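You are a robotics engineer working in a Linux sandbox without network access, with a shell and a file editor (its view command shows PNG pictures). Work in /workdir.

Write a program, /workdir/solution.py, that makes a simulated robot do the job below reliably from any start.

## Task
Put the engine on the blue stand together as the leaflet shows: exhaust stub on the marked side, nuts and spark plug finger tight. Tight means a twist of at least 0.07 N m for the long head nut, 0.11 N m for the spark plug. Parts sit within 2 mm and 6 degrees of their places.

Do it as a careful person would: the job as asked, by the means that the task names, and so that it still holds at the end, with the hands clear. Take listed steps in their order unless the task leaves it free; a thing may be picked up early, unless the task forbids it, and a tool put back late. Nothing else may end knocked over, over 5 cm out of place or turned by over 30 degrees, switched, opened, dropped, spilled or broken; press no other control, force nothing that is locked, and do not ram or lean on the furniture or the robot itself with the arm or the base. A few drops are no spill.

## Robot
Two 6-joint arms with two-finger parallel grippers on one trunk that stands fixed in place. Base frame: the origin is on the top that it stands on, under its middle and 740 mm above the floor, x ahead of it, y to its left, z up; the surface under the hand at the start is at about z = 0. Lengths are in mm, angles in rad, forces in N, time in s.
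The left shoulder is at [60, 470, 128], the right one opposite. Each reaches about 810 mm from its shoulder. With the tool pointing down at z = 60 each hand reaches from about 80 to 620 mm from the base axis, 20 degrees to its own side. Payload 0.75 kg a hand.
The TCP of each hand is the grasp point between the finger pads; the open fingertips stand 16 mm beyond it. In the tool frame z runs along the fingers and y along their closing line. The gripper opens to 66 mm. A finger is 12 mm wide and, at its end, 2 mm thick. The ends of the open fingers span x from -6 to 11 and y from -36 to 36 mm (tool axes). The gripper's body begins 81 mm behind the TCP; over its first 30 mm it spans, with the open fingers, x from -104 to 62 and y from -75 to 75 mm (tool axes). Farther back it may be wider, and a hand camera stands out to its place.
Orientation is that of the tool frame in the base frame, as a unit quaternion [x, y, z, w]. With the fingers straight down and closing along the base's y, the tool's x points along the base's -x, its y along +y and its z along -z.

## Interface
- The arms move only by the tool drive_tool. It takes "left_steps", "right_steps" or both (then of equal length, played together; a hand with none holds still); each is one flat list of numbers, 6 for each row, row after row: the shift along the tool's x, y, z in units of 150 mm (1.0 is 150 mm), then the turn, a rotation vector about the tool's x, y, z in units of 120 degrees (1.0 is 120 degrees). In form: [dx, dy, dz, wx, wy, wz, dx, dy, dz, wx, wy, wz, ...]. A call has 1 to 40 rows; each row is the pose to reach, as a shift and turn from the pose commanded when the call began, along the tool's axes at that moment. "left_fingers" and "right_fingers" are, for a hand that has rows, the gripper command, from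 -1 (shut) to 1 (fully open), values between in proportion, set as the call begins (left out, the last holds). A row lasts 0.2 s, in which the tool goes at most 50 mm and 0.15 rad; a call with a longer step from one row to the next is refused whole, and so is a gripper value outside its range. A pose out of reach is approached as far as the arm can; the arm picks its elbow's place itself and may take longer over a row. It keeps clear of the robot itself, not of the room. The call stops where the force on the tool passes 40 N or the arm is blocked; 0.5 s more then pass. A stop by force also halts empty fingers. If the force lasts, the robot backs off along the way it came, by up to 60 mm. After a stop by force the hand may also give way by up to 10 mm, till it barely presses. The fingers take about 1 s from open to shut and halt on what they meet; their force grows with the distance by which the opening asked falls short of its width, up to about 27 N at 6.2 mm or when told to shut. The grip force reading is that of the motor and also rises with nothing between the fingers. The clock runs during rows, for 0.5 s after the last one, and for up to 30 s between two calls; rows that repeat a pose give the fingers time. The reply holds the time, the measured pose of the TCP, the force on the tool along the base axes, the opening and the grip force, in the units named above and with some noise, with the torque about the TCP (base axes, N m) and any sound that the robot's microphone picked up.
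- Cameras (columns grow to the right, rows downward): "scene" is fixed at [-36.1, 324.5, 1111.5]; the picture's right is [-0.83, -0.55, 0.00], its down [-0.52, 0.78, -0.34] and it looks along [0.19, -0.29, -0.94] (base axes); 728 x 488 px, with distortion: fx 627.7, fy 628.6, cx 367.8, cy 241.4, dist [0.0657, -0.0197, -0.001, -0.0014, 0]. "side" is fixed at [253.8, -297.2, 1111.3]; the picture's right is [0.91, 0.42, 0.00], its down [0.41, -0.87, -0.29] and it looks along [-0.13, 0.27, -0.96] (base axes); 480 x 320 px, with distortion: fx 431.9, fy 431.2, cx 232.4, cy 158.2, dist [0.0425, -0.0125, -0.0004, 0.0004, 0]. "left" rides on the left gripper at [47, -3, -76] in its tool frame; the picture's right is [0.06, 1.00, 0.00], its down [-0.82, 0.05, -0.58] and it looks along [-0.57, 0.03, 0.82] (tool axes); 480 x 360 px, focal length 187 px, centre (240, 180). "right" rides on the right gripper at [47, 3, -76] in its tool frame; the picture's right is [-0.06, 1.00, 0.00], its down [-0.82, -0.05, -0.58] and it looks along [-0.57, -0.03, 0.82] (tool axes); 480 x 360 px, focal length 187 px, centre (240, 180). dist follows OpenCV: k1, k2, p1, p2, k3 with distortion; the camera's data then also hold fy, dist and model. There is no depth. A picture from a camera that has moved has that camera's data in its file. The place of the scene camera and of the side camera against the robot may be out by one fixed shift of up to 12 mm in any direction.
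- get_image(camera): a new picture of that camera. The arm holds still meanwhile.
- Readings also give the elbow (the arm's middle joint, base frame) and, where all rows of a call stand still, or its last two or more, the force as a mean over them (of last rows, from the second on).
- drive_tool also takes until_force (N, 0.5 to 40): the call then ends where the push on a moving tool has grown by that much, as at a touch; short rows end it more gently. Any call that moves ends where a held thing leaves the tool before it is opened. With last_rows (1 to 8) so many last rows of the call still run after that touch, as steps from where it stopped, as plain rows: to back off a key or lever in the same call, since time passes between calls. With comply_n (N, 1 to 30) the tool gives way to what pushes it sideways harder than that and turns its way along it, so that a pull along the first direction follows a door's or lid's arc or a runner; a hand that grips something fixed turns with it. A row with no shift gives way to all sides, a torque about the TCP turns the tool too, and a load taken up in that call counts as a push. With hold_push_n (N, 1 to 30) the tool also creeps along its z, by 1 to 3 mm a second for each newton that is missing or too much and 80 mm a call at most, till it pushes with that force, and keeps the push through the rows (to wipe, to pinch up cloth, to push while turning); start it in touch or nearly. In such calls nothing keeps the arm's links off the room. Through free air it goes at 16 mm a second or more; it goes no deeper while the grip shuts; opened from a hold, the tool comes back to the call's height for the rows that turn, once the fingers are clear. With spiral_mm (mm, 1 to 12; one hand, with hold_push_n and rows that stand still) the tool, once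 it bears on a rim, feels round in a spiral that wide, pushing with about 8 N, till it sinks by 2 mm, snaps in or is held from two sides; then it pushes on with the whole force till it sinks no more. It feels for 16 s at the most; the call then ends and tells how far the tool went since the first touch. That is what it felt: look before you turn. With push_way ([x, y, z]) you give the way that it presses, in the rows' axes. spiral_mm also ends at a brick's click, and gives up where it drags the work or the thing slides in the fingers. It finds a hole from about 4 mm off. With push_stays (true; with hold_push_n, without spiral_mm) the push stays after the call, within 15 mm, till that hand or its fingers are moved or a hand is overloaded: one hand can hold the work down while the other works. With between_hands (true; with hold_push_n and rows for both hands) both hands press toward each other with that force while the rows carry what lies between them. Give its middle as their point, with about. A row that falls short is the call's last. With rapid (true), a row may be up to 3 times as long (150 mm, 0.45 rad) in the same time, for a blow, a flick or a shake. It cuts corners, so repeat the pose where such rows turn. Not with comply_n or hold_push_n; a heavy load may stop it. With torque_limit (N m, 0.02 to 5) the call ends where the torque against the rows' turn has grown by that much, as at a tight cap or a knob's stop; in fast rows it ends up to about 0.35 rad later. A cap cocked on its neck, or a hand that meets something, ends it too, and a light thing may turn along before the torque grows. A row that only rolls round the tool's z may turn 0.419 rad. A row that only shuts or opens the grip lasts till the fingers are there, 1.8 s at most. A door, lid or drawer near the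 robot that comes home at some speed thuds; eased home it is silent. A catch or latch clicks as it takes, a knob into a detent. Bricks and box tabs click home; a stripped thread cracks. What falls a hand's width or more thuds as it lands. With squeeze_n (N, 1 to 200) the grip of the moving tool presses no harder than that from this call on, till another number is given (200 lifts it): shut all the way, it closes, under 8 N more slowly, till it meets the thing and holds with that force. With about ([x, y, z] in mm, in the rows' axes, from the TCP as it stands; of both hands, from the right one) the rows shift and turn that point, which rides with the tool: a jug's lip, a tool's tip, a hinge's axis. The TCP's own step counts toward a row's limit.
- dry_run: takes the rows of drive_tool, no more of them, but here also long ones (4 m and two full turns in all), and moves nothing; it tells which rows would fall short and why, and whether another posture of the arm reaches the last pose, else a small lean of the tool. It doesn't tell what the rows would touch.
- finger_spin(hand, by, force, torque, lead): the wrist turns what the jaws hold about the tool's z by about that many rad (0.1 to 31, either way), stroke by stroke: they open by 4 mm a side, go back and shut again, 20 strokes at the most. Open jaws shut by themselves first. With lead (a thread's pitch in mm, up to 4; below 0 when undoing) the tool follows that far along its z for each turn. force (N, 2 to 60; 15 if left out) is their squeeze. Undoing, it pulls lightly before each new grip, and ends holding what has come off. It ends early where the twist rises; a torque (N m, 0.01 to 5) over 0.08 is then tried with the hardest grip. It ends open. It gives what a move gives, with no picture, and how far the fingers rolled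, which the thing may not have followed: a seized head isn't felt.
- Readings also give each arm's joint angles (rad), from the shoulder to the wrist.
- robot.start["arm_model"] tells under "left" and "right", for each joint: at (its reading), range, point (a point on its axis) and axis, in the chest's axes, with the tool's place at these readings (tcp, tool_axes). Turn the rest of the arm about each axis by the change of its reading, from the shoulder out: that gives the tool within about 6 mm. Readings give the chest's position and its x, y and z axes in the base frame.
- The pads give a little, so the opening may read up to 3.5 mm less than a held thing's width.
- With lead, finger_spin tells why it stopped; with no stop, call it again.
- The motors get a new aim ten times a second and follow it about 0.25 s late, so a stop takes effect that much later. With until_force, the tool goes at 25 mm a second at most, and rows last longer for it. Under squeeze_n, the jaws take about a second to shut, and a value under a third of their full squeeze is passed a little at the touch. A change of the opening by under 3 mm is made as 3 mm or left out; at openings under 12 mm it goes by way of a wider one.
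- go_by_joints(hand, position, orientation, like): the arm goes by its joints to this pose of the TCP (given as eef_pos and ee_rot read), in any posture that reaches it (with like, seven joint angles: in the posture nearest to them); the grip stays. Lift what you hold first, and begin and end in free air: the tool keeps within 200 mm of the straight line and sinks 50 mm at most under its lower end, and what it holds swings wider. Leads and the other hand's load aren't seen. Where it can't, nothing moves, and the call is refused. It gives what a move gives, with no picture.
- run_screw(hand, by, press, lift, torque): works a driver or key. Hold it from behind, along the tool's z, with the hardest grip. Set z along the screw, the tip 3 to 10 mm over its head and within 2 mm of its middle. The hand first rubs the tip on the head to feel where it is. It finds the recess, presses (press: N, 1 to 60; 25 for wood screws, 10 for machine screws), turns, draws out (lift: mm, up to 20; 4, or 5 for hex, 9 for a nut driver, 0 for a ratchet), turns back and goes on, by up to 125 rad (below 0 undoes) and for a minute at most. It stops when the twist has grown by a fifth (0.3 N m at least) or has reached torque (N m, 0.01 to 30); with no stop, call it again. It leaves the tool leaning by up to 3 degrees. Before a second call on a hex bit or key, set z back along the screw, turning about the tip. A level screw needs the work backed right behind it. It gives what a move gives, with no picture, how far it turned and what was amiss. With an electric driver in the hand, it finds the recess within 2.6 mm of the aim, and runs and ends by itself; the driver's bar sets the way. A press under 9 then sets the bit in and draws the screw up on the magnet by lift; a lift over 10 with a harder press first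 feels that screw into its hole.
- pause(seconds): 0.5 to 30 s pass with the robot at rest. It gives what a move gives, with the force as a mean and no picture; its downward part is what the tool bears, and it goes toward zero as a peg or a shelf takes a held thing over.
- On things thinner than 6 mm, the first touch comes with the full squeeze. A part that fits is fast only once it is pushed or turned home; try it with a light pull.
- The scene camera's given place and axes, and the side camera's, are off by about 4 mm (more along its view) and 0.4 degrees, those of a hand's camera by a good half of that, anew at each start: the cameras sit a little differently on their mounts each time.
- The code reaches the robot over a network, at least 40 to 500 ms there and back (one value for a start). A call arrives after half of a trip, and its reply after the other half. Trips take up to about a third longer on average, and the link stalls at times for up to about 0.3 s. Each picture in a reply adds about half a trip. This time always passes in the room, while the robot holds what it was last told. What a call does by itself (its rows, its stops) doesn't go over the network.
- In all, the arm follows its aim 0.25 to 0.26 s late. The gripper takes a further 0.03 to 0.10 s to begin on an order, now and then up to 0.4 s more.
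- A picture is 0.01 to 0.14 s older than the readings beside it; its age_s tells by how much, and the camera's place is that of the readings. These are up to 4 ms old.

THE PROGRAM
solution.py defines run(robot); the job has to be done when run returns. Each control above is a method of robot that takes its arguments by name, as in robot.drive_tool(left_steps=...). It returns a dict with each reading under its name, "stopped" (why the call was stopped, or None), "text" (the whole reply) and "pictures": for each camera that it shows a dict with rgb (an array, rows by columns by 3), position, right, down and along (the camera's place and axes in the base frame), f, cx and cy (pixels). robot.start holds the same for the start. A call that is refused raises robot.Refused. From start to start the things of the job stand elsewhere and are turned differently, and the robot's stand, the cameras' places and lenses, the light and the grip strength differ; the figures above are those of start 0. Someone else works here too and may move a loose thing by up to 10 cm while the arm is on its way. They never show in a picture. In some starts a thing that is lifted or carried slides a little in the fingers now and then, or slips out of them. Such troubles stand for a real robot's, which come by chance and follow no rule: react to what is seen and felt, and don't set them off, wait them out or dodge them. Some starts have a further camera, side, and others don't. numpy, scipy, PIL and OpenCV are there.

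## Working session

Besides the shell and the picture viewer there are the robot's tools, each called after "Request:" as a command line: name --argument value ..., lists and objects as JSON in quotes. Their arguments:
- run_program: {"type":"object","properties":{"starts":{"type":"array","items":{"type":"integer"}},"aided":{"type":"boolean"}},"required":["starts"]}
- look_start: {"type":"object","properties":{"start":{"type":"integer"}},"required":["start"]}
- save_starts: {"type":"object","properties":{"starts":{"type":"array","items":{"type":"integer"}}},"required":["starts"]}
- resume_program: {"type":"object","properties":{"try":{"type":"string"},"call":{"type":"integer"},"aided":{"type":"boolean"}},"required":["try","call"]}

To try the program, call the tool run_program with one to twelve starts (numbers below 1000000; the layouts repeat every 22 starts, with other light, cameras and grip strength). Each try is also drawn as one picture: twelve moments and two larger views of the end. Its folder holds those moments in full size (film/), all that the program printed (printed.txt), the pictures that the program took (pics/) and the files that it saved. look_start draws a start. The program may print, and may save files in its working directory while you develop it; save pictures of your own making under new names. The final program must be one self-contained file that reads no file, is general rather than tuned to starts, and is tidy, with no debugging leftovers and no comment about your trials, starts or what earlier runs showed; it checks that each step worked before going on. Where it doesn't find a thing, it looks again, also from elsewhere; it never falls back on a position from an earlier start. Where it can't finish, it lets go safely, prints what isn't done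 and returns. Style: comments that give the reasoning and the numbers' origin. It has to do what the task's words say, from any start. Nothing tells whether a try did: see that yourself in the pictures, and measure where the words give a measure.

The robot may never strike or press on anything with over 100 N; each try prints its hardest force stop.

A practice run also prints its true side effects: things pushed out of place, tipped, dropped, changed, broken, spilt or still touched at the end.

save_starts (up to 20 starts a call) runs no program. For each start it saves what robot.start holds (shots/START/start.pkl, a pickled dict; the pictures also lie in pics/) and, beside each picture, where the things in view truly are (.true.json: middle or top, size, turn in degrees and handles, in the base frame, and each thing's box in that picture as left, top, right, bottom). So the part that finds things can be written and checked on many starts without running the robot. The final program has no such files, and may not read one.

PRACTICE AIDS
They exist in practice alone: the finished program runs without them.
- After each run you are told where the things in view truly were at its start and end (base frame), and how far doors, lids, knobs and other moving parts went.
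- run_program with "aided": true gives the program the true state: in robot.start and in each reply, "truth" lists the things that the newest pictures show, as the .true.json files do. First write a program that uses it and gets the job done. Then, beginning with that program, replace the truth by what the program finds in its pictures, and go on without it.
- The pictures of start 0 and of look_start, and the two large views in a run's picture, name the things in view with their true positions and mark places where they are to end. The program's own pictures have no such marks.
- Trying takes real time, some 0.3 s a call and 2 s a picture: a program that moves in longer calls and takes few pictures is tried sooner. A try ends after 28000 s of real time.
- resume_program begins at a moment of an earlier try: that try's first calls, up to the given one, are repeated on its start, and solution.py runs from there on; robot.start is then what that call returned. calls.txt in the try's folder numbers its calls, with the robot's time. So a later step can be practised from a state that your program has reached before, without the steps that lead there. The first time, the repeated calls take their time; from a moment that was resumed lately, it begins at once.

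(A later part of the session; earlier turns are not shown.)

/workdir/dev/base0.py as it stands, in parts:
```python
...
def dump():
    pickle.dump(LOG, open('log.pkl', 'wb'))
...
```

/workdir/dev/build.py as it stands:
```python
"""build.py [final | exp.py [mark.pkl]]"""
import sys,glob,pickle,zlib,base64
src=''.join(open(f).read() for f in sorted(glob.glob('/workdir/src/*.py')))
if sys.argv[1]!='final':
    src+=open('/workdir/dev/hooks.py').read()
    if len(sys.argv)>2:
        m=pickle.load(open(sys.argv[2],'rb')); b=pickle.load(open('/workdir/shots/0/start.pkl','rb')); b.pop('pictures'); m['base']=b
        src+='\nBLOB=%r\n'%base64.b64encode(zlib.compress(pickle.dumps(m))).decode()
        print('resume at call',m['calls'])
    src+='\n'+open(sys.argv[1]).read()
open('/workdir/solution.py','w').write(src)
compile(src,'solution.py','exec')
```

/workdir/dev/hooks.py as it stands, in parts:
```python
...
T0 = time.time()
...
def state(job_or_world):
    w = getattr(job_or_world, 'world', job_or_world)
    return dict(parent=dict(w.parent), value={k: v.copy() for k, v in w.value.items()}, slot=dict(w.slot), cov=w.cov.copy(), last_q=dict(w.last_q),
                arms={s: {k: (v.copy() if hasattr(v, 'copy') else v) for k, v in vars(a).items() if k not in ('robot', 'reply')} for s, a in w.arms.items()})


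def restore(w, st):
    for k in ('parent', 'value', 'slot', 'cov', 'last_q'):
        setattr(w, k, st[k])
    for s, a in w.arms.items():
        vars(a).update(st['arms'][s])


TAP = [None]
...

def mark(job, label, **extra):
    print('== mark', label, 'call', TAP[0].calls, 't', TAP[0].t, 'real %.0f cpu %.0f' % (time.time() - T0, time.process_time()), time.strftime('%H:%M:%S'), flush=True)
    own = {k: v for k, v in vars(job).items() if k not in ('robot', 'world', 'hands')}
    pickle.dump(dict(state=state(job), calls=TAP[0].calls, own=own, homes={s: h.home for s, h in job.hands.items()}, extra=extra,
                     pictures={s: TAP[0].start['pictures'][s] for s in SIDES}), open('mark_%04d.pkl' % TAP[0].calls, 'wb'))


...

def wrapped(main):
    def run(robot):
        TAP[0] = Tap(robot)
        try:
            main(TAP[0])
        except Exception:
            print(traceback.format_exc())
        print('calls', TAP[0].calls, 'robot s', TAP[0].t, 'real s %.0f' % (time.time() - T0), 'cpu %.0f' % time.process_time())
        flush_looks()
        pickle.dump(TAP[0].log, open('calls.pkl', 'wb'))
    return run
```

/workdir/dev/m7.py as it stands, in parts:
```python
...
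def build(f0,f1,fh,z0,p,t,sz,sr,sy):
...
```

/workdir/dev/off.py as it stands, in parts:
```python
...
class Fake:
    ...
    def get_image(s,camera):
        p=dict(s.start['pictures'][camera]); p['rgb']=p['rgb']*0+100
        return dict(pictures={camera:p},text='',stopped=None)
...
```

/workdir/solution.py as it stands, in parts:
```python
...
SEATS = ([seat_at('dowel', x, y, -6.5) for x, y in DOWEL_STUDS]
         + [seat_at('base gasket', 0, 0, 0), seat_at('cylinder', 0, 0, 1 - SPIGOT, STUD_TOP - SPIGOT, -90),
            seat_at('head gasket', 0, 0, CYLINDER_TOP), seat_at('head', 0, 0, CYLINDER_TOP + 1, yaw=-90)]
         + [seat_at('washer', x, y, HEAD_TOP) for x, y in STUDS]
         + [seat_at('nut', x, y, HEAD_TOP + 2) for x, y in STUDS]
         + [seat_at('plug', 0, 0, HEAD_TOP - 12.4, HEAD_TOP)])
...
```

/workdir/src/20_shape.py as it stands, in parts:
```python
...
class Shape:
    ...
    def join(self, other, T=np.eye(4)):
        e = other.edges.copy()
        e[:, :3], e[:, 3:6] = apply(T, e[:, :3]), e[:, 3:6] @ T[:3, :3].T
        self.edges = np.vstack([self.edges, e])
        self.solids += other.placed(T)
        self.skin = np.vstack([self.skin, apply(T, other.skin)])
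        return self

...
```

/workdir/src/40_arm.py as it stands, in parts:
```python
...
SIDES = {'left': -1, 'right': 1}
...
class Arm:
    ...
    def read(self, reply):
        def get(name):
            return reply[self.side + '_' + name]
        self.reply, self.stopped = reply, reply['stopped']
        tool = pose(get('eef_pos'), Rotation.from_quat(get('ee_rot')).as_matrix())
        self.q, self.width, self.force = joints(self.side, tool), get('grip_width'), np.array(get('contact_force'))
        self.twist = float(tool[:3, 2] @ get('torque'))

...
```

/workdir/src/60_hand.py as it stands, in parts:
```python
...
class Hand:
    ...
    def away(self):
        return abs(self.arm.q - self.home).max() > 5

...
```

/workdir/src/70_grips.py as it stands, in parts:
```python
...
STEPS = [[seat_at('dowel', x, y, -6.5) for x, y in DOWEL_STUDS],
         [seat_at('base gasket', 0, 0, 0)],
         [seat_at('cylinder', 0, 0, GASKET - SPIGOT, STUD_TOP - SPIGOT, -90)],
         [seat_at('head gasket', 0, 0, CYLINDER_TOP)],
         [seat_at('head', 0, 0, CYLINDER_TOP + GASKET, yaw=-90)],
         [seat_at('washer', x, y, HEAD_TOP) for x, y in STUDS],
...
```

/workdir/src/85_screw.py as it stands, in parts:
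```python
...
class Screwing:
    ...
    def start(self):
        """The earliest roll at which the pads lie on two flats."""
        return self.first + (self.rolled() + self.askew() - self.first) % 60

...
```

```bash
cd /workdir; python3 - <<'EOF'
s=open('dev/hooks.py').read()
a=s.index('def mark('); b=s.index('def wrapped(')
s=s[:a]+'''SEATS = [seat for step in STEPS for seat in step]


def mark(job, label):
    print('== mark', label, 'call', TAP[0].calls, 't', TAP[0].t, 'real %.0f cpu %.0f' % (time.time() - T0, time.process_time()), time.strftime('%H:%M:%S'), flush=True)
    own = dict(calibrated=job.calibrated, fitted={SEATS.index(s): n for s, n in job.fitted.items()}, tight=[SEATS.index(s) for s in job.tight], shares=job.scout.shares, fixed=job.scout.fixed)
    st = state(job); st['cov'] = st['cov'].astype(np.float64)
    pickle.dump(dict(state=st, calls=TAP[0].calls, own=own, homes={s: h.home for s, h in job.hands.items()},
                     pictures={s: TAP[0].start['pictures'][s] for s in SIDES}), open('mark_%04d.pkl' % TAP[0].calls, 'wb'))
    pickle.dump(TAP[0].log, open('calls.pkl', 'wb'))


def resumed(robot, blob):
    import base64
    m = pickle.loads(zlib.decompress(base64.b64decode(blob)))
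    TAP[0].calls = m['calls']
    robot.start = dict(m['base'], pictures=m['pictures'])
    job = Job(robot)
    restore(job.world, m['state'])
    own = m['own']
    job.calibrated, job.fitted, job.tight = own['calibrated'], {SEATS[k]: n for k, n in own['fitted'].items()}, {SEATS[k] for k in own['tight']}
    job.scout.shares, job.scout.fixed = own['shares'], own['fixed']
    for s, h in job.hands.items():
        h.home = m['homes'][s]
    return job


def marked(name):
    f = getattr(Job, name)
    def g(self, what):
        mark(self, '%s %s' % (name, '%s %d' % (what.kind, SEATS.index(what)) if isinstance(what, Seat) else getattr(what, 'side', what)))
        return f(self, what)
    setattr(Job, name, g)
for _name in ('fit', 'screw', 'calibrate'):
    marked(_name)


'''+s[b:]
open('dev/hooks.py','w').write(s)
EOF
cat > dev/full.py <<'EOF'
_run = run
_stock = Job.take_stock
def take_stock(self, trouble):
    print('== trouble', repr(trouble), 'call', TAP[0].calls, ''.join(traceback.format_tb(trouble.__traceback__)[-3:]))
    for c in ['scene'] + [s for s, h in self.hands.items() if h.away()]:
        TAP[0].get_image(camera=c)
    return _stock(self, trouble)
Job.take_stock = take_stock
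if 'BLOB' in globals():
    _Job = Job
    def main(robot):
        global Job
        job = resumed(robot, BLOB)
        job.scout.survey = lambda: None
        Job = lambda robot: job
        _run(robot)
    run = wrapped(main)
else:
    run = wrapped(_run)
EOF
python3 dev/build.py dev/full.py; cd dev; timeout 500 python3 off.py 22 2>&1 | cut -c1-200 | tail -40
```

```text
   spot crankcase side camera 0.0 [726. 341. 119.] 176
   #29 t0 r n18 by [  1.39 221.74 -29.53] miss [-0.52  2.53  0.14] dq [ 0.2   0.29 -0.39  0.11 -0.1  -0.21] F [0.3 0.4 0.8]
   #30 see r right 0.00 moved [0. 0. 0. 0. 0. 0.]
   spot crankcase right camera 0.0 [ 540. -129.  119.] 177
   #31 t0 r n18 by [   0.11 -220.2    29.35] miss [-0.87 -1.79 -0.39] dq [-0.15 -0.25  0.33 -0.09  0.08  0.19] F [0.3 0.4 0.8]
   #32 t0 l n8 by [-62.87 -84.38  -0.18] miss [-0.43 -0.01 -0.67] dq [ 0.02 -0.02  0.16  0.03  0.03 -0.09] F [ 0.1 -0.9  0.4]
   #33 see l left 0.00 moved [0. 0. 0. 0. 0. 0.]
   spot crankcase left camera 0.0 [-31. 214. 119.] 177
   #34 t0 l n8 by [61.56 84.08  0.66] miss [0.83 0.16 0.38] dq [-0.02  0.11 -0.18 -0.03 -0.04  0.06] F [ 0.1 -0.9  0.4]
Could not find the crankcase: the crankcase is not where it was.
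== trouble Lost('the crankcase is not where it was') call 34   File "<string>", line 1673, in work
  File "<string>", line 1271, in search

   spot crankcase scene camera 0.0 [672. 590. 119.] 176
   spot crankcase side camera 0.0 [726. 341. 119.] 176
   #38 t0 r n18 by [  1.28 219.45 -29.11] miss [-0.    1.72  0.45] dq [ 0.1   0.21 -0.34  0.07 -0.07 -0.14] F [0.3 0.4 0.8]
   #39 see r right 0.00 moved [0. 0. 0. 0. 0. 0.]
   spot crankcase right camera 0.0 [ 541. -131.  119.] 177
   #40 t0 r n18 by [  -0.4  -219.38   29.04] miss [-0.65 -1.07 -0.44] dq [-0.07 -0.16  0.25 -0.05  0.06  0.11] F [0.3 0.4 0.8]
   #41 t0 l n8 by [-61.97 -84.23  -0.37] miss [-0.41  0.06 -0.47] dq [ 0.01 -0.04  0.13  0.02  0.03 -0.05] F [ 0.1 -0.9  0.4]
   #42 see l left 0.00 moved [0. 0. 0. 0. 0. 0.]
   spot crankcase left camera 0.0 [-30. 214. 119.] 177
   #43 t0 l n8 by [61.55 84.01  0.45] miss [0.5  0.11 0.36] dq [-0.01  0.06 -0.13 -0.03 -0.02  0.04] F [ 0.1 -0.9  0.4]
Could not find the crankcase: the crankcase is not where it was.
== trouble Lost('the crankcase is not where it was') call 43   File "<string>", line 1673, in work
  File "<string>", line 1271, in search

   spot crankcase scene camera 0.0 [672. 590. 119.] 176
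   spot crankcase side camera 0.0 [726. 341. 119.] 176
   #47 t0 r n18 by [  1.06 218.74 -29.05] miss [0.16 1.16 0.6 ] dq [ 0.05  0.14 -0.29  0.04 -0.05 -0.09] F [0.3 0.4 0.8]
   #48 see r right 0.00 moved [0. 0. 0. 0. 0. 0.]
   spot crankcase right camera 0.0 [ 541. -132.  119.] 177
   #49 t0 r n18 by [  -0.57 -218.83   28.89] miss [-0.49 -0.69 -0.43] dq [-0.04 -0.1   0.19 -0.03  0.04  0.07] F [0.3 0.4 0.8]
   #50 t0 l n8 by [-61.64 -84.18  -0.34] miss [-0.34  0.05 -0.34] dq [ 0.01 -0.04  0.1   0.03  0.02 -0.03] F [ 0.1 -0.9  0.4]
   #51 see l left 0.00 moved [0. 0. 0. 0. 0. 0.]
   spot crankcase left camera 0.0 [-30. 214. 119.] 177
   #52 t0 l n8 by [61.48 84.02  0.33] miss [0.33 0.1  0.29] dq [-0.    0.04 -0.1  -0.03 -0.02  0.03] F [ 0.1 -0.9  0.4]
Could not find the crankcase: the crankcase is not where it was.
Not done: find the crankcase; look at the engine with the left hand; look at the engine with the right hand; put on a dowel; put on a dowel; put on a base gasket; put on a cylinder; put on a head gask
calls 52 robot s 0.0 real s 175 cpu 175
```

Request:
run_program --starts '[0,11,14]'

```text
start 0: the program ran to its end; ended at 140 s after 65 calls; force stops 0; side effects: none; picture: runs/025_start0/film.png
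truly, at the start (base frame, mm): dowel sleeve middle [44.0, -169.0, 20.0], turned -70.0 degrees; dowel sleeve middle [61.0, -216.0, 20.0], turned -70.0 degrees; base gasket middle [99.0, 252.0, 22.0], turned -100.0 degrees; cylinder middle [280.0, 133.0, 39.0], turned -79.0 degrees; head gasket middle [80.0, 149.0, 22.0], turned -100.0 degrees; cylinder head middle [206.0, 376.0, 11.0], turned -98.0 degrees; head washer middle [91.0, -152.0, 22.0], turned -70.0 degrees; head washer middle [108.0, -199.0, 22.0], turned -70.0 degrees; head washer middle [125.0, -246.0, 22.0], turned -70.0 degrees; head washer middle [141.0, -293.0, 22.0], turned -70.0 degrees; long head nut middle [138.0, -135.0, 22.0], turned -70.0 degrees; long head nut middle [155.0, -182.0, 22.0], turned -70.0 degrees; long head nut middle [172.0, -229.0, 22.0], turned -70.0 degrees; long head nut middle [188.0, -277.0, 22.0], turned -70.0 degrees; spark plug middle [89.0, -296.0, 52.0], turned -70.0 degrees; engine leaflet middle [512.0, 214.0, 133.0], turned -86.0 degrees
truly, at the end (base frame, mm): dowel sleeve middle [43.0, -170.0, 20.0], turned -70.0 degrees; base gasket middle [99.0, 252.0, 22.0], turned -100.0 degrees; cylinder middle [280.0, 133.0, 39.0], turned -79.0 degrees; head gasket middle [80.0, 149.0, 22.0], turned -100.0 degrees; cylinder head middle [206.0, 376.0, 11.0], turned -98.0 degrees; head washer middle [90.0, -153.0, 22.0], turned -70.0 degrees; head washer middle [107.0, -200.0, 22.0], turned -70.0 degrees; head washer middle [124.0, -247.0, 22.0], turned -70.0 degrees; head washer middle [141.0, -294.0, 22.0], turned -70.0 degrees; long head nut middle [137.0, -136.0, 22.0], turned -70.0 degrees; long head nut middle [154.0, -183.0, 22.0], turned -70.0 degrees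; long head nut middle [171.0, -230.0, 22.0], turned -70.0 degrees; long head nut middle [188.0, -277.0, 22.0], turned -70.0 degrees; spark plug middle [89.0, -297.0, 52.0], turned -70.0 degrees; engine leaflet middle [512.0, 214.0, 133.0], turned -86.0 degrees; engine parts board middle [121.0, -222.0, 14.0], turned -70.0 degrees
ed [0. 0. 0. 0. 0. 0.]
   #52 see r dowel 0 0.44 moved [0. 0. 0. 0. 0. 0.]
Could not put on a dowel: the dowel is not where it was.
== trouble Lost('the dowel is not where it was') call 52   File "solution.py", line 1445, in run
    self.take()
    ~~~~~~~~~^^
  File "solution.py", line 1331, in take
    self.spy()
    ~~~~~~~~^^
  File "solution.py", line 1324, in spy
    raise Lost(name)

   #55 t129 r fingers 27.2 -> 27.2 force 0.0 moved [-0.3 -1.  -0.8]
   #56 t131 r n5 by [-1.04 -0.21 40.65] miss [ 1.04 -0.39  1.35] dq [-0.12 -0.17 -0.17 -0.24  0.26 -0.15] F [ 0.   1.4 -1.5]
== mark fit dowel 1 call 56 t 130.7 real 230 cpu 69 10:58:58
Could not put on a dowel: no hand reaches both the dowel and its place.
== trouble Trouble('no hand reaches both the dowel and its place') call 56   File "solution.py", line 1673, in work
    action(what)
    ~~~~~~^^^^^^
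  File "solution.py", line 1803, in g
    return f(self, what)
  File "solution.py", line 1634, in fit
    raise Trouble(f'no hand reaches both the {seat.kind} and its place')

   #59 t132 r fingers 35.2 -> 35.2 force 0.1 moved [1.  0.6 0.6]
   #60 t134 r n5 by [-0.88 -0.34 40.51] miss [1.98 0.14 1.49] dq [-0.32 -0.05 -0.27 -0.11  0.25 -0.4 ] F [-0.2  0.5 -1.2]
== mark fit dowel 1 call 60 t 133.6 real 234 cpu 69 10:59:02
Could not put on a dowel: no hand reaches both the dowel and its place.
== trouble Trouble('no hand reaches both the dowel and its place') call 60   File "solution.py", line 1673, in work
    action(what)
    ~~~~~~^^^^^^
  File "solution.py", line 1803, in g
    return f(self, what)
  File "solution.py", line 1634, in fit
    raise Trouble(f'no hand reaches both the {seat.kind} and its place')

   #63 t135 r fingers 43.2 -> 43.2 force 0.2 moved [0.1 0.1 0.6]
   #64 t137 r n5 by [-0.72 -0.44 40.38] miss [2.92 0.44 0.72] dq [-0.53  0.   -0.14 -0.01  0.04 -0.5 ] F [ 0.   1.3 -1.4]
== mark fit dowel 1 call 64 t 136.7 real 237 cpu 69 10:59:05
Could not put on a dowel: no hand reaches both the dowel and its place.
   #65 t140 r n13 by [ 240.  -273.8   83.5] miss [-2.3 -0.7 -1.3] dq [-0.11 -0.43  0.62  0.02 -0.07  0.13] F [ 0.   0.7 -2.5]
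Not done: put on a dowel; put on a base gasket; put on a cylinder; put on a head gasket; put on a head; put on a washer; put on a washer; put on a washer; put on a washer; put on a nut; put on a nut; put on a nut; put on a nut; tighten a nut; tighten a nut; tighten a nut; tighten a nut; put on a plug; tighten a plug.
calls 65 robot s 140.2 real s 239 cpu 69

start 11: the program ran to its end; ended at 231 s after 131 calls; force stops 0; side effects: none; picture: runs/025_start11/film.png
truly, at the start (base frame, mm): dowel sleeve middle [123.0, -149.0, 20.0], turned -107.0 degrees; base gasket middle [99.0, 290.0, 22.0], turned -112.0 degrees; cylinder middle [276.0, 260.0, 39.0], turned -88.0 degrees; head gasket middle [61.0, 194.0, 22.0], turned -112.0 degrees; cylinder head middle [221.0, 404.0, 11.0], turned -88.0 degrees; head washer middle [185.0, -117.0, 22.0], turned -107.0 degrees; head washer middle [170.0, -164.0, 22.0], turned -107.0 degrees; head washer middle [155.0, -212.0, 22.0], turned -107.0 degrees; head washer middle [140.0, -260.0, 22.0], turned -107.0 degrees; long head nut middle [233.0, -132.0, 22.0], turned -107.0 degrees; long head nut middle [218.0, -179.0, 22.0], turned -107.0 degrees; long head nut middle [203.0, -227.0, 22.0], turned -107.0 degrees; long head nut middle [188.0, -275.0, 22.0], turned -107.0 degrees; spark plug middle [97.0, -230.0, 52.0], turned -107.0 degrees; engine parts board middle [168.0, -190.0, 14.0], turned -107.0 degrees; engine leaflet middle [478.0, 299.0, 133.0], turned -94.0 degrees
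truly, at the end (base frame, mm): dowel sleeve middle [144.0, -93.0, 16.0], turned -42.0 degrees; base gasket middle [99.0, 290.0, 22.0], turned -112.0 degrees; cylinder middle [276.0, 260.0, 39.0], turned -88.0 degrees; head gasket middle [61.0, 194.0, 22.0], turned -112.0 degrees; cylinder head middle [221.0, 404.0, 11.0], turned -88.0 degrees; head washer middle [184.0, -117.0, 22.0], turned -107.0 degrees; head washer middle [170.0, -165.0, 22.0], turned -107.0 degrees; head washer middle [155.0, -213.0, 22.0], turned -107.0 degrees; head washer middle [140.0, -261.0, 22.0], turned -107.0 degrees; long head nut middle [232.0, -132.0, 22.0], turned -107.0 degrees; long head nut middle [217.0, -180.0, 22.0], turned -107.0 degrees; long head nut middle [203.0, -228.0, 22.0], turned -107.0 degrees; long head nut middle [188.0, -275.0, 22.0], turned -107.0 degrees; spark plug middle [97.0, -232.0, 52.0], turned -107.0 degrees; engine parts board middle [167.0, -191.0, 14.0], turned -107.0 degrees; engine leaflet middle [478.0, 299.0, 133.0], turned -94.0 degrees
 hand reaches both the dowel and its place.
== trouble Trouble('no hand reaches both the dowel and its place') call 118   File "solution.py", line 1673, in work
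    action(what)
    ~~~~~~^^^^^^
  File "solution.py", line 1803, in g
    return f(self, what)
  File "solution.py", line 1634, in fit
    raise Trouble(f'no hand reaches both the {seat.kind} and its place')

   #121 t218 r fingers 27.3 -> 27.3 force 0.1 moved [-0.1 -0.9 -0.1]
   #122 t220 r n5 by [ 0.01  0.25 40.03] miss [ 0.99 -0.65 -1.63] dq [-0.08 -0.32  0.85 -0.13 -0.47 -0.1 ] F [-1.4 -6.5 -5.4]
== mark fit dowel 1 call 122 t 220.1 real 343 cpu 87 11:00:52
Could not put on a dowel: no hand reaches both the dowel and its place.
== trouble Trouble('no hand reaches both the dowel and its place') call 122   File "solution.py", line 1673, in work
    action(what)
    ~~~~~~^^^^^^
  File "solution.py", line 1803, in g
    return f(self, what)
  File "solution.py", line 1634, in fit
    raise Trouble(f'no hand reaches both the {seat.kind} and its place')

   #125 t222 r fingers 35.3 -> 35.5 force 0.1 moved [-0.1 -0.9 -0.2]
   #126 t224 r n5 by [ -2.47  -8.03 -14.81] miss [ 0.47 -2.47  5.91] dq [-0.06 -0.54 -0.27 -0.17  0.3   0.12] F [-1.2 -0.7 -1.7]
== mark fit dowel 1 call 126 t 223.6 real 348 cpu 87 11:00:57
Could not put on a dowel: no hand reaches both the dowel and its place.
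== trouble Trouble('no hand reaches both the dowel and its place') call 126   File "solution.py", line 1673, in work
    action(what)
    ~~~~~~^^^^^^
  File "solution.py", line 1803, in g
    return f(self, what)
  File "solution.py", line 1634, in fit
    raise Trouble(f'no hand reaches both the {seat.kind} and its place')

   #129 t225 r fingers 43.5 -> 43.5 force 0.1 moved [0.1 0.5 0.2]
   #130 t227 r n5 by [ -6.36 -21.22 -19.44] miss [ 0.36 -0.58 -0.56] dq [-0.1  -1.09  2.2  -0.04 -1.22 -0.2 ] F [0.8 7.  1.8]
== mark fit dowel 1 call 130 t 226.7 real 353 cpu 87 11:01:02
Could not put on a dowel: no hand reaches both the dowel and its place.
   #131 t231 r n19 by [ 115.2 -223.1   50.1] miss [-0.4  0.3  0.6] dq [ 0.14 -0.13  0.04 -0.1  -0.14 -0.23] F [2.6 2.1 2. ]
Not done: put on a dowel; put on a base gasket; put on a cylinder; put on a head gasket; put on a head; put on a washer; put on a washer; put on a washer; put on a washer; put on a nut; put on a nut; put on a nut; put on a nut; tighten a nut; tighten a nut; tighten a nut; tighten a nut; put on a plug; tighten a plug.
calls 131 robot s 231.3 real s 357 cpu 87

start 14: the program ran to its end; ended at 3816 s after 2284 calls; force stops 0; side effects: none; picture: runs/025_start14/film.png
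truly, at the start (base frame, mm): dowel sleeve middle [136.0, -136.0, 20.0], turned -124.0 degrees; dowel sleeve middle [108.0, -178.0, 20.0], turned -124.0 degrees; base gasket middle [67.0, 250.0, 22.0], turned -110.0 degrees; cylinder middle [204.0, 133.0, 39.0], turned -114.0 degrees; head gasket middle [31.0, 152.0, 22.0], turned -110.0 degrees; cylinder head middle [188.0, 256.0, 11.0], turned -89.0 degrees; head washer middle [178.0, -164.0, 22.0], turned -124.0 degrees; head washer middle [150.0, -206.0, 22.0], turned -124.0 degrees; head washer middle [122.0, -247.0, 22.0], turned -124.0 degrees; head washer middle [94.0, -289.0, 22.0], turned -124.0 degrees; long head nut middle [219.0, -192.0, 22.0], turned -124.0 degrees; long head nut middle [191.0, -233.0, 22.0], turned -124.0 degrees; long head nut middle [163.0, -275.0, 22.0], turned -124.0 degrees; long head nut middle [136.0, -316.0, 22.0], turned -124.0 degrees; spark plug middle [61.0, -248.0, 52.0], turned -124.0 degrees; engine parts board middle [140.0, -229.0, 14.0], turned -124.0 degrees
truly, at the end (base frame, mm): cylinder middle [195.0, -30.0, 148.0], turned -91.0 degrees; cylinder head middle [200.0, -30.0, 199.0], turned -92.0 degrees; head washer middle [177.0, -6.0, 211.0], turned -160.0 degrees; long head nut middle [224.0, -6.0, 221.0], turned -123.0 degrees; long head nut middle [176.0, -54.0, 221.0], turned 14.0 degrees; long head nut middle [176.0, -6.0, 221.0], turned 67.0 degrees; long head nut middle [224.0, -54.0, 221.0], turned 100.0 degrees; spark plug middle [200.0, -30.0, 234.0], turned -167.0 degrees; engine parts board middle [136.0, -235.0, 14.0], turned -123.0 degrees
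 moved [ 0.4 -1.1  0.2]
   #2260 drive_tool: {'torque_limit': 0.15} stopped in row 2 (right hand): the torque grew by the amount asked; the commanded pose is now the measured one | 
   stroke 4 twist 0.30 width 19.1 True
   #2261 t3775 r fingers 31.0 -> 31.1 force 0.0 moved [-3.1 -0.7 -0.4]
   #2262 see r crankcase 0.70 moved [ 0.01  0.02  0.06  0.01 -0.   -0.  ]
   #2262 see r cylinder -0.00 moved [0. 0. 0. 0. 0. 0.]
   #2262 see r head 0.29 moved [0. 0. 0. 0. 0. 0.]
   #2262 see r plug 10 0.75 moved [-0.19 -0.07 -0.01 -0.05 -0.02  4.42]
   #2264 see r crankcase 0.66 moved [ 0.    0.04  0.03  0.01 -0.    0.  ]
   #2264 see r cylinder -0.00 moved [0. 0. 0. 0. 0. 0.]
   #2264 see r head 0.32 moved [0. 0. 0. 0. 0. 0.]
   #2264 see r plug 10 0.77 moved [-0.1  -0.07  0.02 -0.05  0.12  0.05]
   centre [-7.36 -0.21 -1.31] askew -0.5 height 1.51
   #2265 t3781 r n2 by [-7.27 -1.56  1.29] miss [ 0.87 -0.14 -2.39] dq [-0.08 -0.04  0.53 -0.08 -0.45 -0.17] F [2.2 4.9 1.5]
   #2266 see r crankcase 0.72 moved [-0.    0.13  0.05  0.03 -0.    0.01]
   #2266 see r cylinder 0.00 moved [0. 0. 0. 0. 0. 0.]
   #2266 see r head 0.32 moved [0. 0. 0. 0. 0. 0.]
   #2266 see r plug 10 0.65 moved [ 0.04 -0.07  0.14 -0.02  0.09  0.01]
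   centre [-0.93 -0.49 -2.5 ] askew 0.9 height 1.57
   #2267 t3783 r n1 by [-1.01  0.27  2.52] miss [-0.19 -1.77 -1.12] dq [-0.1  -0.14  0.43  0.11  0.11 -0.24] F [ 0.2  0.3 -2.6]
   #2268 see r crankcase 0.70 moved [ 0.01 -0.14 -0.05 -0.03  0.   -0.01]
   #2268 see r cylinder 0.00 moved [0. 0. 0. 0. 0. 0.]
   #2268 see r head 0.22 moved [0. 0. 0. 0. 0. 0.]
   #2268 see r plug 10 0.65 moved [-0.    0.25 -0.33 -0.2  -0.48 -0.  ]
   centre [ 0.84 -1.33 -0.77] askew 0.3 height 1.28
   #2274 t3793 r fingers 0.0 -> 19.7 force 23.6 moved [-0.3  0.2  0.1]
   tighten idle 0.031 [0.24 0.41 0.5  0.44] 20.4
   #2279 t3800 r fingers 31.0 -> 31.5 force 0.1 moved [-0.3 -1.1  0.2]
   #2280 see r crankcase 0.66 moved [ 0.01 -0.04  0.02 -0.   -0.   -0.  ]
   #2280 see r cylinder 0.00 moved [0. 0. 0. 0. 0. 0.]
   #2280 see r head 0.37 moved [0. 0. 0. 0. 0. 0.]
   #2280 see r plug 10 0.75 moved [0.28 0.03 0.54 0.13 0.34 2.2 ]
   twist 0.398 height 1.50
   #2281 t3805 r n8 by [ 5.93  1.26 30.72] miss [ 1.47 -0.26 -2.12] dq [-0.17  0.31 -0.07 -0.04  0.2   0.24] F [-2.1 -4.6 -3.2]
   #2284 t3816 r n41 by [ 151.3 -352.3   48.1] miss [-1.5 26.  12.3] dq [ 9.99  1.38 -3.58 -8.74  1.46  6.41] F [2.6 1.3 1.8]
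The engine is together.
calls 2284 robot s 3816.2 real s 6046 cpu 472
```

```bash
cd /workdir; grep -E "^== |^Could|^plan|^stance" runs/025_start14/printed.txt | cut -c1-160
```

```text
== mark calibrate left call 0 t 0 real 75 cpu 55 10:56:25
== mark calibrate right call 7 t 47.1 real 112 cpu 57 10:57:02
== mark fit dowel 0 call 16 t 71.8 real 143 cpu 61 10:57:33
plan dowel 0 right drop 31.3 merit 3.04 tilt -10
== mark fit dowel 1 call 51 t 142.9 real 237 cpu 74 10:59:07
plan dowel 1 right drop 5.3 merit 3.59 tilt 15
== mark fit base gasket 2 call 83 t 211.2 real 308 cpu 86 11:00:18
plan base gasket left drop 60.8 merit 1.96 tilt -35
== mark fit cylinder 3 call 115 t 280.7 real 406 cpu 97 11:01:56
plan cylinder right drop 0.0 merit 3.40 tilt -20
== mark fit head gasket 4 call 149 t 353.6 real 502 cpu 112 11:03:33
plan head gasket left drop 8.5 merit 2.41 tilt -45
== mark fit head 5 call 179 t 419.1 real 595 cpu 121 11:05:05
plan head left drop 0.0 merit 3.50 tilt -20
Could not put on a head: the fingers did not get round the head.
== trouble Trouble('the fingers did not get round the head') call 204   File "solution.py", line 1637, in fit
== mark fit head 5 call 208 t 470.5 real 641 cpu 124 11:05:51
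plan head left drop 0.0 merit 3.50 tilt -25
Could not put on a head: the head is not where it was.
== trouble Lost('the head is not where it was') call 218   File "solution.py", line 1803, in g
== mark fit head 5 call 225 t 499.5 real 716 cpu 135 11:07:07
plan head left drop 0.0 merit 3.50 tilt -25
== mark fit washer 6 call 250 t 568.7 real 871 cpu 154 11:09:41
plan washer 2 right drop 5.3 merit 3.61 tilt -10
== mark fit washer 7 call 276 t 625.6 real 1012 cpu 168 11:12:02
plan washer 3 right drop 3.3 merit 3.80 tilt 5
== mark fit washer 8 call 304 t 692.7 real 1187 cpu 182 11:14:57
plan washer 4 right drop 5.3 merit 3.56 tilt -10
== mark fit washer 9 call 329 t 747.1 real 1275 cpu 191 11:16:25
plan washer 5 right drop 3.3 merit 3.25 tilt 15
== mark fit nut 10 call 375 t 826.9 real 1551 cpu 203 11:21:01
plan nut 6 right drop 5.3 merit 3.60 tilt 10
== mark fit nut 11 call 398 t 871.4 real 1613 cpu 212 11:22:03
plan nut 7 right drop 5.3 merit 3.78 tilt -5
== mark fit nut 12 call 423 t 923.4 real 1680 cpu 221 11:23:10
plan nut 8 right drop 5.3 merit 3.56 tilt -10
== mark fit nut 13 call 467 t 1013.8 real 1794 cpu 231 11:25:05
plan nut 9 right drop 5.3 merit 3.54 tilt -20
== mark screw nut 10 call 491 t 1059.7 real 1850 cpu 237 11:26:00
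stance right 0 -170 170
== mark screw nut 11 call 565 t 1211.1 real 2072 cpu 246 11:29:42
stance right 0 -170 170
== mark screw nut 12 call 644 t 1371.9 real 2318 cpu 256 11:33:49
stance right 2 -170 170
== mark screw nut 13 call 717 t 1520.8 real 2482 cpu 265 11:36:32
stance right 0 -170 170
== mark fit plug 14 call 783 t 1656.3 real 2629 cpu 271 11:38:59
plan plug 10 right drop 7.2 merit 3.30 tilt -30
== mark screw plug 14 call 806 t 1699.9 real 2682 cpu 278 11:39:52
stance right 0 -170 170
Could not tighten a plug: the plug did not come tight.
== trouble Trouble('the plug did not come tight') call 1435   File "solution.py", line 1803, in g
== mark screw plug 14 call 1439 t 2622.2 real 4025 cpu 360 12:02:15
stance right 0 -170 170
Could not tighten a plug: the plug did not come tight.
== trouble Trouble('the plug did not come tight') call 2166   File "solution.py", line 1803, in g
== mark screw plug 14 call 2170 t 3645.4 real 5751 cpu 457 12:31:01
stance right 0 -170 170
```

```bash
cd /workdir; cat runs/025_start0/printed.txt | cut -c1-190 | head -130
```

```text
   spot crankcase scene camera 0.67 [192.  18. 121.] 0
   spot board scene camera 0.66 [ 112. -224.   -0.] -70
   spot rest scene camera 0.86 [ 81. 199.   2.] -100
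   spot cylinder scene camera 0.86 [277. 132.   0.] -79
   spot head scene camera 0.83 [198. 375.   0.] -98
   spot leaflet left camera 0.68 [522. 232.   1.] -83
   #0 see s crankcase 0.68 moved [-0.64  0.96  5.08 -0.04  0.04  0.04]
   #0 see s board+ 0.65 moved [-1.6   0.59 -3.23 -0.03  0.26 -0.03]
   #0 see s rest+ 0.87 moved [ 1.45  1.39 -0.08 -0.07  0.02 -0.  ]
   #0 see s cylinder 0.86 moved [ 1.2   0.4  -0.15 -0.01 -0.07 -0.05]
   #0 see s head 0.83 moved [ 1.22  0.92 -0.09  0.    0.   -0.01]
   #0 see s leaflet 0.70 moved [ 18.33 -16.9   -0.13  -0.04   0.07  -2.64]
   #0 see s crankcase 0.71 moved [-1.81 -2.4   0.69 -0.12  0.13  0.03]
   #0 see s board+ 0.66 moved [-1.11 -0.   -3.16  0.02 -0.02 -0.06]
   #0 see s rest+ 0.80 moved [-0.29  0.13  0.8   0.01  0.03 -0.04]
   #0 see s cylinder 0.87 moved [-0.11 -0.12  0.02  0.01 -0.01  0.04]
   #0 see s head 0.72 moved [ 0.05 -0.13 -0.13 -0.02  0.    0.  ]
   #0 see s leaflet 0.61 moved [-0.17 -1.18 -0.39 -0.07  0.09  0.  ]
== mark calibrate left call 0 t 0 real 79 cpu 52 10:56:27
   #1 t34 l n19 by [ -84.06 -336.51  -19.89] miss [ 2.66  1.81 -1.01] dq [-0.65  0.11  0.05  0.22  0.32 -0.47] F [ 0.1 -0.2  0.9]
   #2 see l crankcase 0.77 moved [ 3.68  9.54 -6.21  1.41  1.93  2.01]
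   #3 t39 l n12 by [  -3.59 -110.28  -15.04] miss [-2.91 -2.22  1.04] dq [ 0.31  0.27 -0.65  0.36  0.1   0.56] F [-2.2  4.1 -1.8]
   #4 see l crankcase 0.83 moved [-0.58 -1.19 -0.46 -0.18 -0.24 -0.18]
   #6 t48 l n35 by [ 23.86  30.6  -41.29] miss [1.34 0.5  2.29] dq [-0.07 -0.44  0.19 -0.26 -0.44 -0.49] F [ 2.1 -4.3  1.4]
   #7 see l crankcase 0.83 moved [-0.45  0.21 -0.39  0.24 -0.04 -0.05]
== mark calibrate right call 7 t 48.3 real 120 cpu 55 10:57:07
   #8 t53 l n14 by [ 62.7 416.1  73.9] miss [-0.6  3.3  3.1] dq [-0.59  0.15 -0.75 -0.25  0.71 -0.33] F [ 2.3 -0.1  2.9]
   #10 see s crankcase 0.68 moved [-0.03  0.05  0.15 -0.01  0.01  0.01]
   #10 see s board+ 0.66 moved [ 0.04 -0.03 -0.11 -0.03  0.04 -0.  ]
   #10 see s rest+ 0.86 moved [ 0.01 -0.02 -0.02 -0.05  0.02  0.01]
   #10 see s cylinder 0.85 moved [ 0.07 -0.01 -0.09 -0.02 -0.04 -0.04]
   #10 see s head 0.83 moved [ 0.    0.01 -0.1  -0.    0.   -0.  ]
   #10 see s leaflet 0.71 moved [-0.1   0.1   0.14 -0.01  0.04  0.01]
   #10 see s crankcase 0.70 moved [-0.01 -0.04  0.04 -0.    0.01  0.01]
   #10 see s board+ 0.66 moved [ 0.04  0.03 -0.01  0.   -0.01  0.  ]
   #10 see s rest+ 0.80 moved [-0.07  0.02 -0.07  0.01 -0.03 -0.01]
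   #10 see s cylinder 0.88 moved [ 0.02  0.01  0.05  0.01 -0.01  0.01]
   #10 see s head 0.73 moved [ 0.02  0.01  0.04 -0.01  0.01 -0.  ]
   #10 see s leaflet 0.62 moved [-0.01 -0.23 -0.03 -0.02  0.02 -0.  ]
   #12 t60 r n22 by [-50.69 387.2    8.2 ] miss [-0.11  0.6   0.8 ] dq [ 0.08  0.18 -0.43 -0.05  0.21  0.31] F [-2.2 -3.6 -2.9]
   #13 see r crankcase 0.65 moved [-5.44 17.45 11.07  3.61 -0.22  1.92]
   #14 t64 r n8 by [-54.73   1.8  -56.35] miss [ 0.73 -0.6  -2.15] dq [-0.3   0.17  0.05  0.56  0.31 -0.81] F [1.6 3.4 1. ]
   #15 see r crankcase 0.64 moved [ 0.57  0.93  0.57  0.27  0.13 -0.26]
   #17 t70 r n23 by [ 43.71  44.6  -17.14] miss [-0.11 -1.4   0.24] dq [-0.1  -0.53  0.84  0.08 -0.45  0.24] F [-2.8 -5.3 -2.7]
   #18 see r crankcase 0.67 moved [-0.84  0.62  0.34  0.27  0.23 -0.05]
== mark fit dowel 0 call 18 t 70.0 real 147 cpu 58 10:57:35
plan dowel 1 right drop 59.3 merit 2.04 tilt -25
   #19 t74 r fingers 19.4 -> 19.5 force 0.0 moved [0.7 0.4 0.5]
   #22 t84 r n41 by [-174.77 -203.09 -140.93] miss [ 0.67 -0.11 -1.17] dq [ 0.   -0.17  0.32 -0.13 -0.57 -0.36] F [-0.2  0.1  1. ]
   #23 see r board+ 0.62 moved [-2.33  0.3   0.25  0.27  0.09 -0.3 ]
   #23 see r dowel 1 0.71 moved [-0.18 -0.27  0.04 -0.02 -0.02  0.  ]
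   #24 t87 r n6 by [  0.02   2.46 -59.68] miss [-1.82  0.84  0.88] dq [ 0.25  0.14 -0.27  0.22  0.35 -0.49] F [ 0.1 -0.8  0.9]
   #25 see r board+ 0.63 moved [-0.48  0.12 -0.38  0.08  0.05 -0.  ]
   #25 see r dowel 1 0.62 moved [-0.02 -0.07  0.02 -0.02 -0.02  0.  ]
   #26 t90 r n8 by [  2.1   -0.85 -21.6 ] miss [-0.3   0.55  0.1 ] dq [ 0.01  0.14 -0.14  0.11  0.13 -0.12] F [1.1 0.8 0.8]
   #27 see r board+ 0.60 moved [-0.07  0.11 -0.28 -0.    0.01 -0.03]
   #27 see r dowel 1 0.56 moved [ 0.07 -0.08  0.04  0.   -0.01  0.01]
take miss [-0.33 -0.66 -0.15]
   #28 t92 r fingers 0.0 -> 8.3 force 26.6 moved [-0.1 -0.5 -0.9]
   #29 see r dowel 1 0.54 moved [-0.2  -0.33  0.34 -0.01 -0.   -0.  ]
   #30 t94 r n5 by [-1.25  0.11 40.68] miss [-0.25 -0.81 -0.48] dq [ 0.21 -0.11  0.13 -0.3  -0.13  0.74] F [ 1.2  0.1 -1. ]
   #31 see r crankcase 0.00 moved [0. 0. 0. 0. 0. 0.]
   #31 see r dowel 1 0.60 moved [-0.08 -0.18  0.05 -0.13  0.3   0.  ]
   #33 t100 r n22 by [117.07 255.8  192.73] miss [ 1.23 -0.5  -0.33] dq [-0.09  0.1  -0.17 -0.16  0.26 -0.14] F [ 0.1 -0.1  0.9]
   #34 see r right 0.56 moved [0. 0. 0. 0. 0. 0.]
   #34 see r crankcase 0.70 moved [-0.39 -0.95 -0.35 -0.13  0.05 -0.01]
   #34 see r dowel 1 0.67 moved [-0.08  0.09  0.25 -1.91  0.21 -0.  ]
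   #35 t102 r n1 by [-2.2   0.32 -6.45] miss [ 0.5  -0.22 -0.85] dq [-0.04  0.01  0.12 -0.05 -0.05  0.08] F [-0.9 -5.  -2.6]
   #36 t104 r n3 by [-0.41  0.26 -6.65] miss [-0.69  0.34 -0.25] dq [ 0.04 -0.14  0.34  0.15 -0.4   0.52] F [1.7 5.1 2.2]
   #37 see r right 0.55 moved [0. 0. 0. 0. 0. 0.]
   #37 see r crankcase 0.68 moved [-0.37  0.22  0.06  0.06  0.02 -0.04]
   #37 see r dowel 1 0.67 moved [-0.05  0.02  0.16 -0.63  0.38  0.  ]
over [ 0.3  -0.45  4.24] 0.8767379394700803
   #38 t107 r n11 by [  0.44   0.14 -10.37] miss [-0.54  0.16  0.47] dq [ 0.09 -0.46  0.75 -0.03 -0.9  -0.02] F [1.8 7.3 1.6]
   #39 see r right 0.59 moved [0. 0. 0. 0. 0. 0.]
   #39 see r crankcase 0.68 moved [-0.06 -0.19 -0.21  0.    0.   -0.01]
   #39 see r dowel 1 0.67 moved [ 0.08  0.2   0.1   0.1  -0.08 -0.  ]
after [ 0.24 -0.51 -5.31] 0.4489416451083864 [1.8 7.3 1.6]
   #40 t110 r n7 by [  0.78  -0.05 -30.07] miss [-0.18  0.35  1.37] dq [-0.06 -0.16  0.1   0.27 -0.25 -0.36] F [1.5 6.5 1.3]
   #41 see r crankcase 0.66 moved [-0.1   0.18 -0.11  0.1  -0.02 -0.07]
   #41 see r dowel 1 0.73 moved [-0.01  0.01 -0.01  0.36  0.01  0.  ]
lower 73.99021149456884 [ 0.2  -0.41 75.26] 0.10472569436563461 [1.5 6.5 1.3]
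   #42 t112 r n4 by [  0.57  -0.23 -15.98] miss [-0.07  0.53  0.48] dq [ 0.04  0.07 -0.18 -0.05  0.05 -0.02] F [0.1 0.2 1.7]
   #43 see r crankcase 0.64 moved [-0.14  0.1  -0.25  0.02 -0.01  0.  ]
   #43 see r dowel 1 0.72 moved [-0.01 -0.02 -0.01  0.11 -0.08  0.  ]
lower 59.3 [-0.2  -0.42 59.95] 0.12704366358424637 [0.1 0.2 1.7]
   #44 t114 r fingers 19.4 -> 19.2 force 0.0 moved [ 0.  -0.5 -2.8]
   #45 see r crankcase 0.69 moved [ 0.07 -0.08 -0.28  0.02  0.   -0.02]
   #45 see r dowel 1 0.57 moved [ 0.03  0.02 -0.14 -0.02  0.01  0.  ]
let go [ 0.02  0.02 -0.14] 0.02586625725285632
   #46 t115 r n1 by [ 0.63 -2.58  6.48] miss [1.77 0.48 1.22] dq [-0.3   0.4  -0.87  0.29  0.82 -0.24] F [-0.5  1.  -1.2]
   #47 t117 r n7 by [-0.95 -0.22 60.12] miss [ 0.45 -0.78  0.78] dq [-0.03 -0.32  0.37 -0.11 -0.28  0.19] F [-1.3 -4.5 -2.3]
   #48 see r crankcase 0.71 moved [-0.16 -0.77 -0.14 -0.11  0.05 -0.02]
   #48 see r dowel 1 0.54 moved [-0.01  0.03 -0.08 -0.02  0.02 -0.  ]
clear [ 0.01  0.05 -0.22] 0.055640614960725615 [np.float64(0.5665283979327944), np.float64(0.5435979473133153)]
== mark fit dowel 1 call 48 t 117.1 real 215 cpu 67 10:58:43
plan dowel 0 right drop 5.3 merit 3.10 tilt 30
   #49 t120 r fingers 19.4 -> 19.2 force 0.0 moved [0.2 0.1 0.2]
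   #51 t127 r n29 by [-125.54 -208.75 -151.91] miss [-0.96 -0.95  1.81] dq [ 0.12 -0.38  0.03 -0.07  0.26  0.16] F [ 0.  -0.4  0.5]
   #52 see r board+ 0.68 moved [-0.27 -0.85 -0.24 -0.2   0.02  0.07]
   #52 see r dowel 0 0.29 moved [0. 0. 0. 0. 0. 0.]
   #52 see r dowel 0 0.44 moved [0. 0. 0. 0. 0. 0.]
Could not put on a dowel: the dowel is not where it was.
== trouble Lost('the dowel is not where it was') call 52   File "solution.py", line 1445, in run
    self.take()
    ~~~~~~~~~^^
  File "solution.py", line 1331, in take
    self.spy()
    ~~~~~~~~^^
  File "solution.py", line 1324, in spy
    raise Lost(name)

   #55 t129 r fingers 27.2 -> 27.2 force 0.0 moved [-0.3 -1.  -0.8]
   #56 t131 r n5 by [-1.04 -0.21 40.65] miss [ 1.04 -0.39  1.35] dq [-0.12 -0.17 -0.17 -0.24  0.26 -0.15] F [ 0.   1.4 -1.5]
== mark fit dowel 1 call 56 t 130.7 real 230 cpu 69 10:58:58
Could not put on a dowel: no hand reaches both the dowel and its place.
== trouble Trouble('no hand reaches both the dowel and its place') call 56   File "solution.py", line 1673, in work
    action(what)
    ~~~~~~^^^^^^
  File "solution.py", line 1803, in g
    return f(self, what)
  File "solution.py", line 1634, in fit
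    raise Trouble(f'no hand reaches both the {seat.kind} and its place')

   #59 t132 r fingers 35.2 -> 35.2 force 0.1 moved [1.  0.6 0.6]
   #60 t134 r n5 by [-0.88 -0.34 40.51] miss [1.98 0.14 1.49] dq [-0.32 -0.05 -0.27 -0.11  0.25 -0.4 ] F [-0.2  0.5 -1.2]
== mark fit dowel 1 call 60 t 133.6 real 234 cpu 69 10:59:02
Could not put on a dowel: no hand reaches both the dowel and its place.
== trouble Trouble('no hand reaches both the dowel and its place') call 60   File "solution.py", line 1673, in work
    action(what)
```

View /workdir/runs/025_start14/film.png

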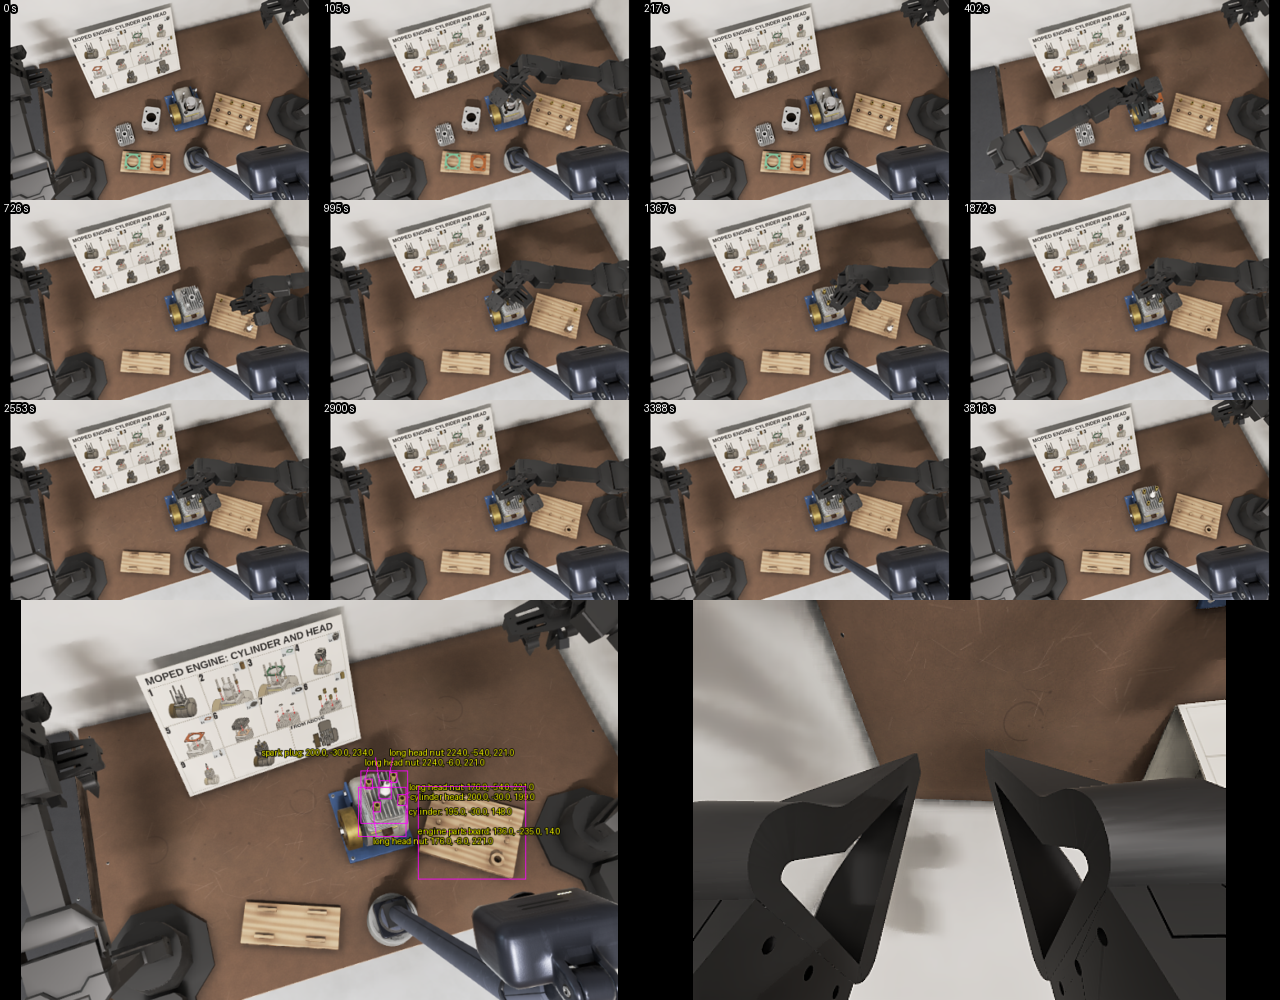

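```bash
cd /workdir
cd dev; sed -i 's|d=glob.glob(./workdir/runs/%03d_\*.%int(run))\[0\]|d=glob.glob("/workdir/runs/%03d_*%s"%(int(str(run).split("/")[0]),"start"+run.split("/")[1] if "/" in str(run) else ""))[0]|' show.py; grep -n "d=glob" show.py; RAW=1 BOX="(100,0,380,280)" python3 show.py 25/0 23 52 45 48
```

```text
23:    d=glob.glob("/workdir/runs/%03d_*%s"%(int(str(run).split("/")[0]),"start"+run.split("/")[1] if "/" in str(run) else ""))[0]; f=open(d+'/looks.pkl','rb'); out=[]
```

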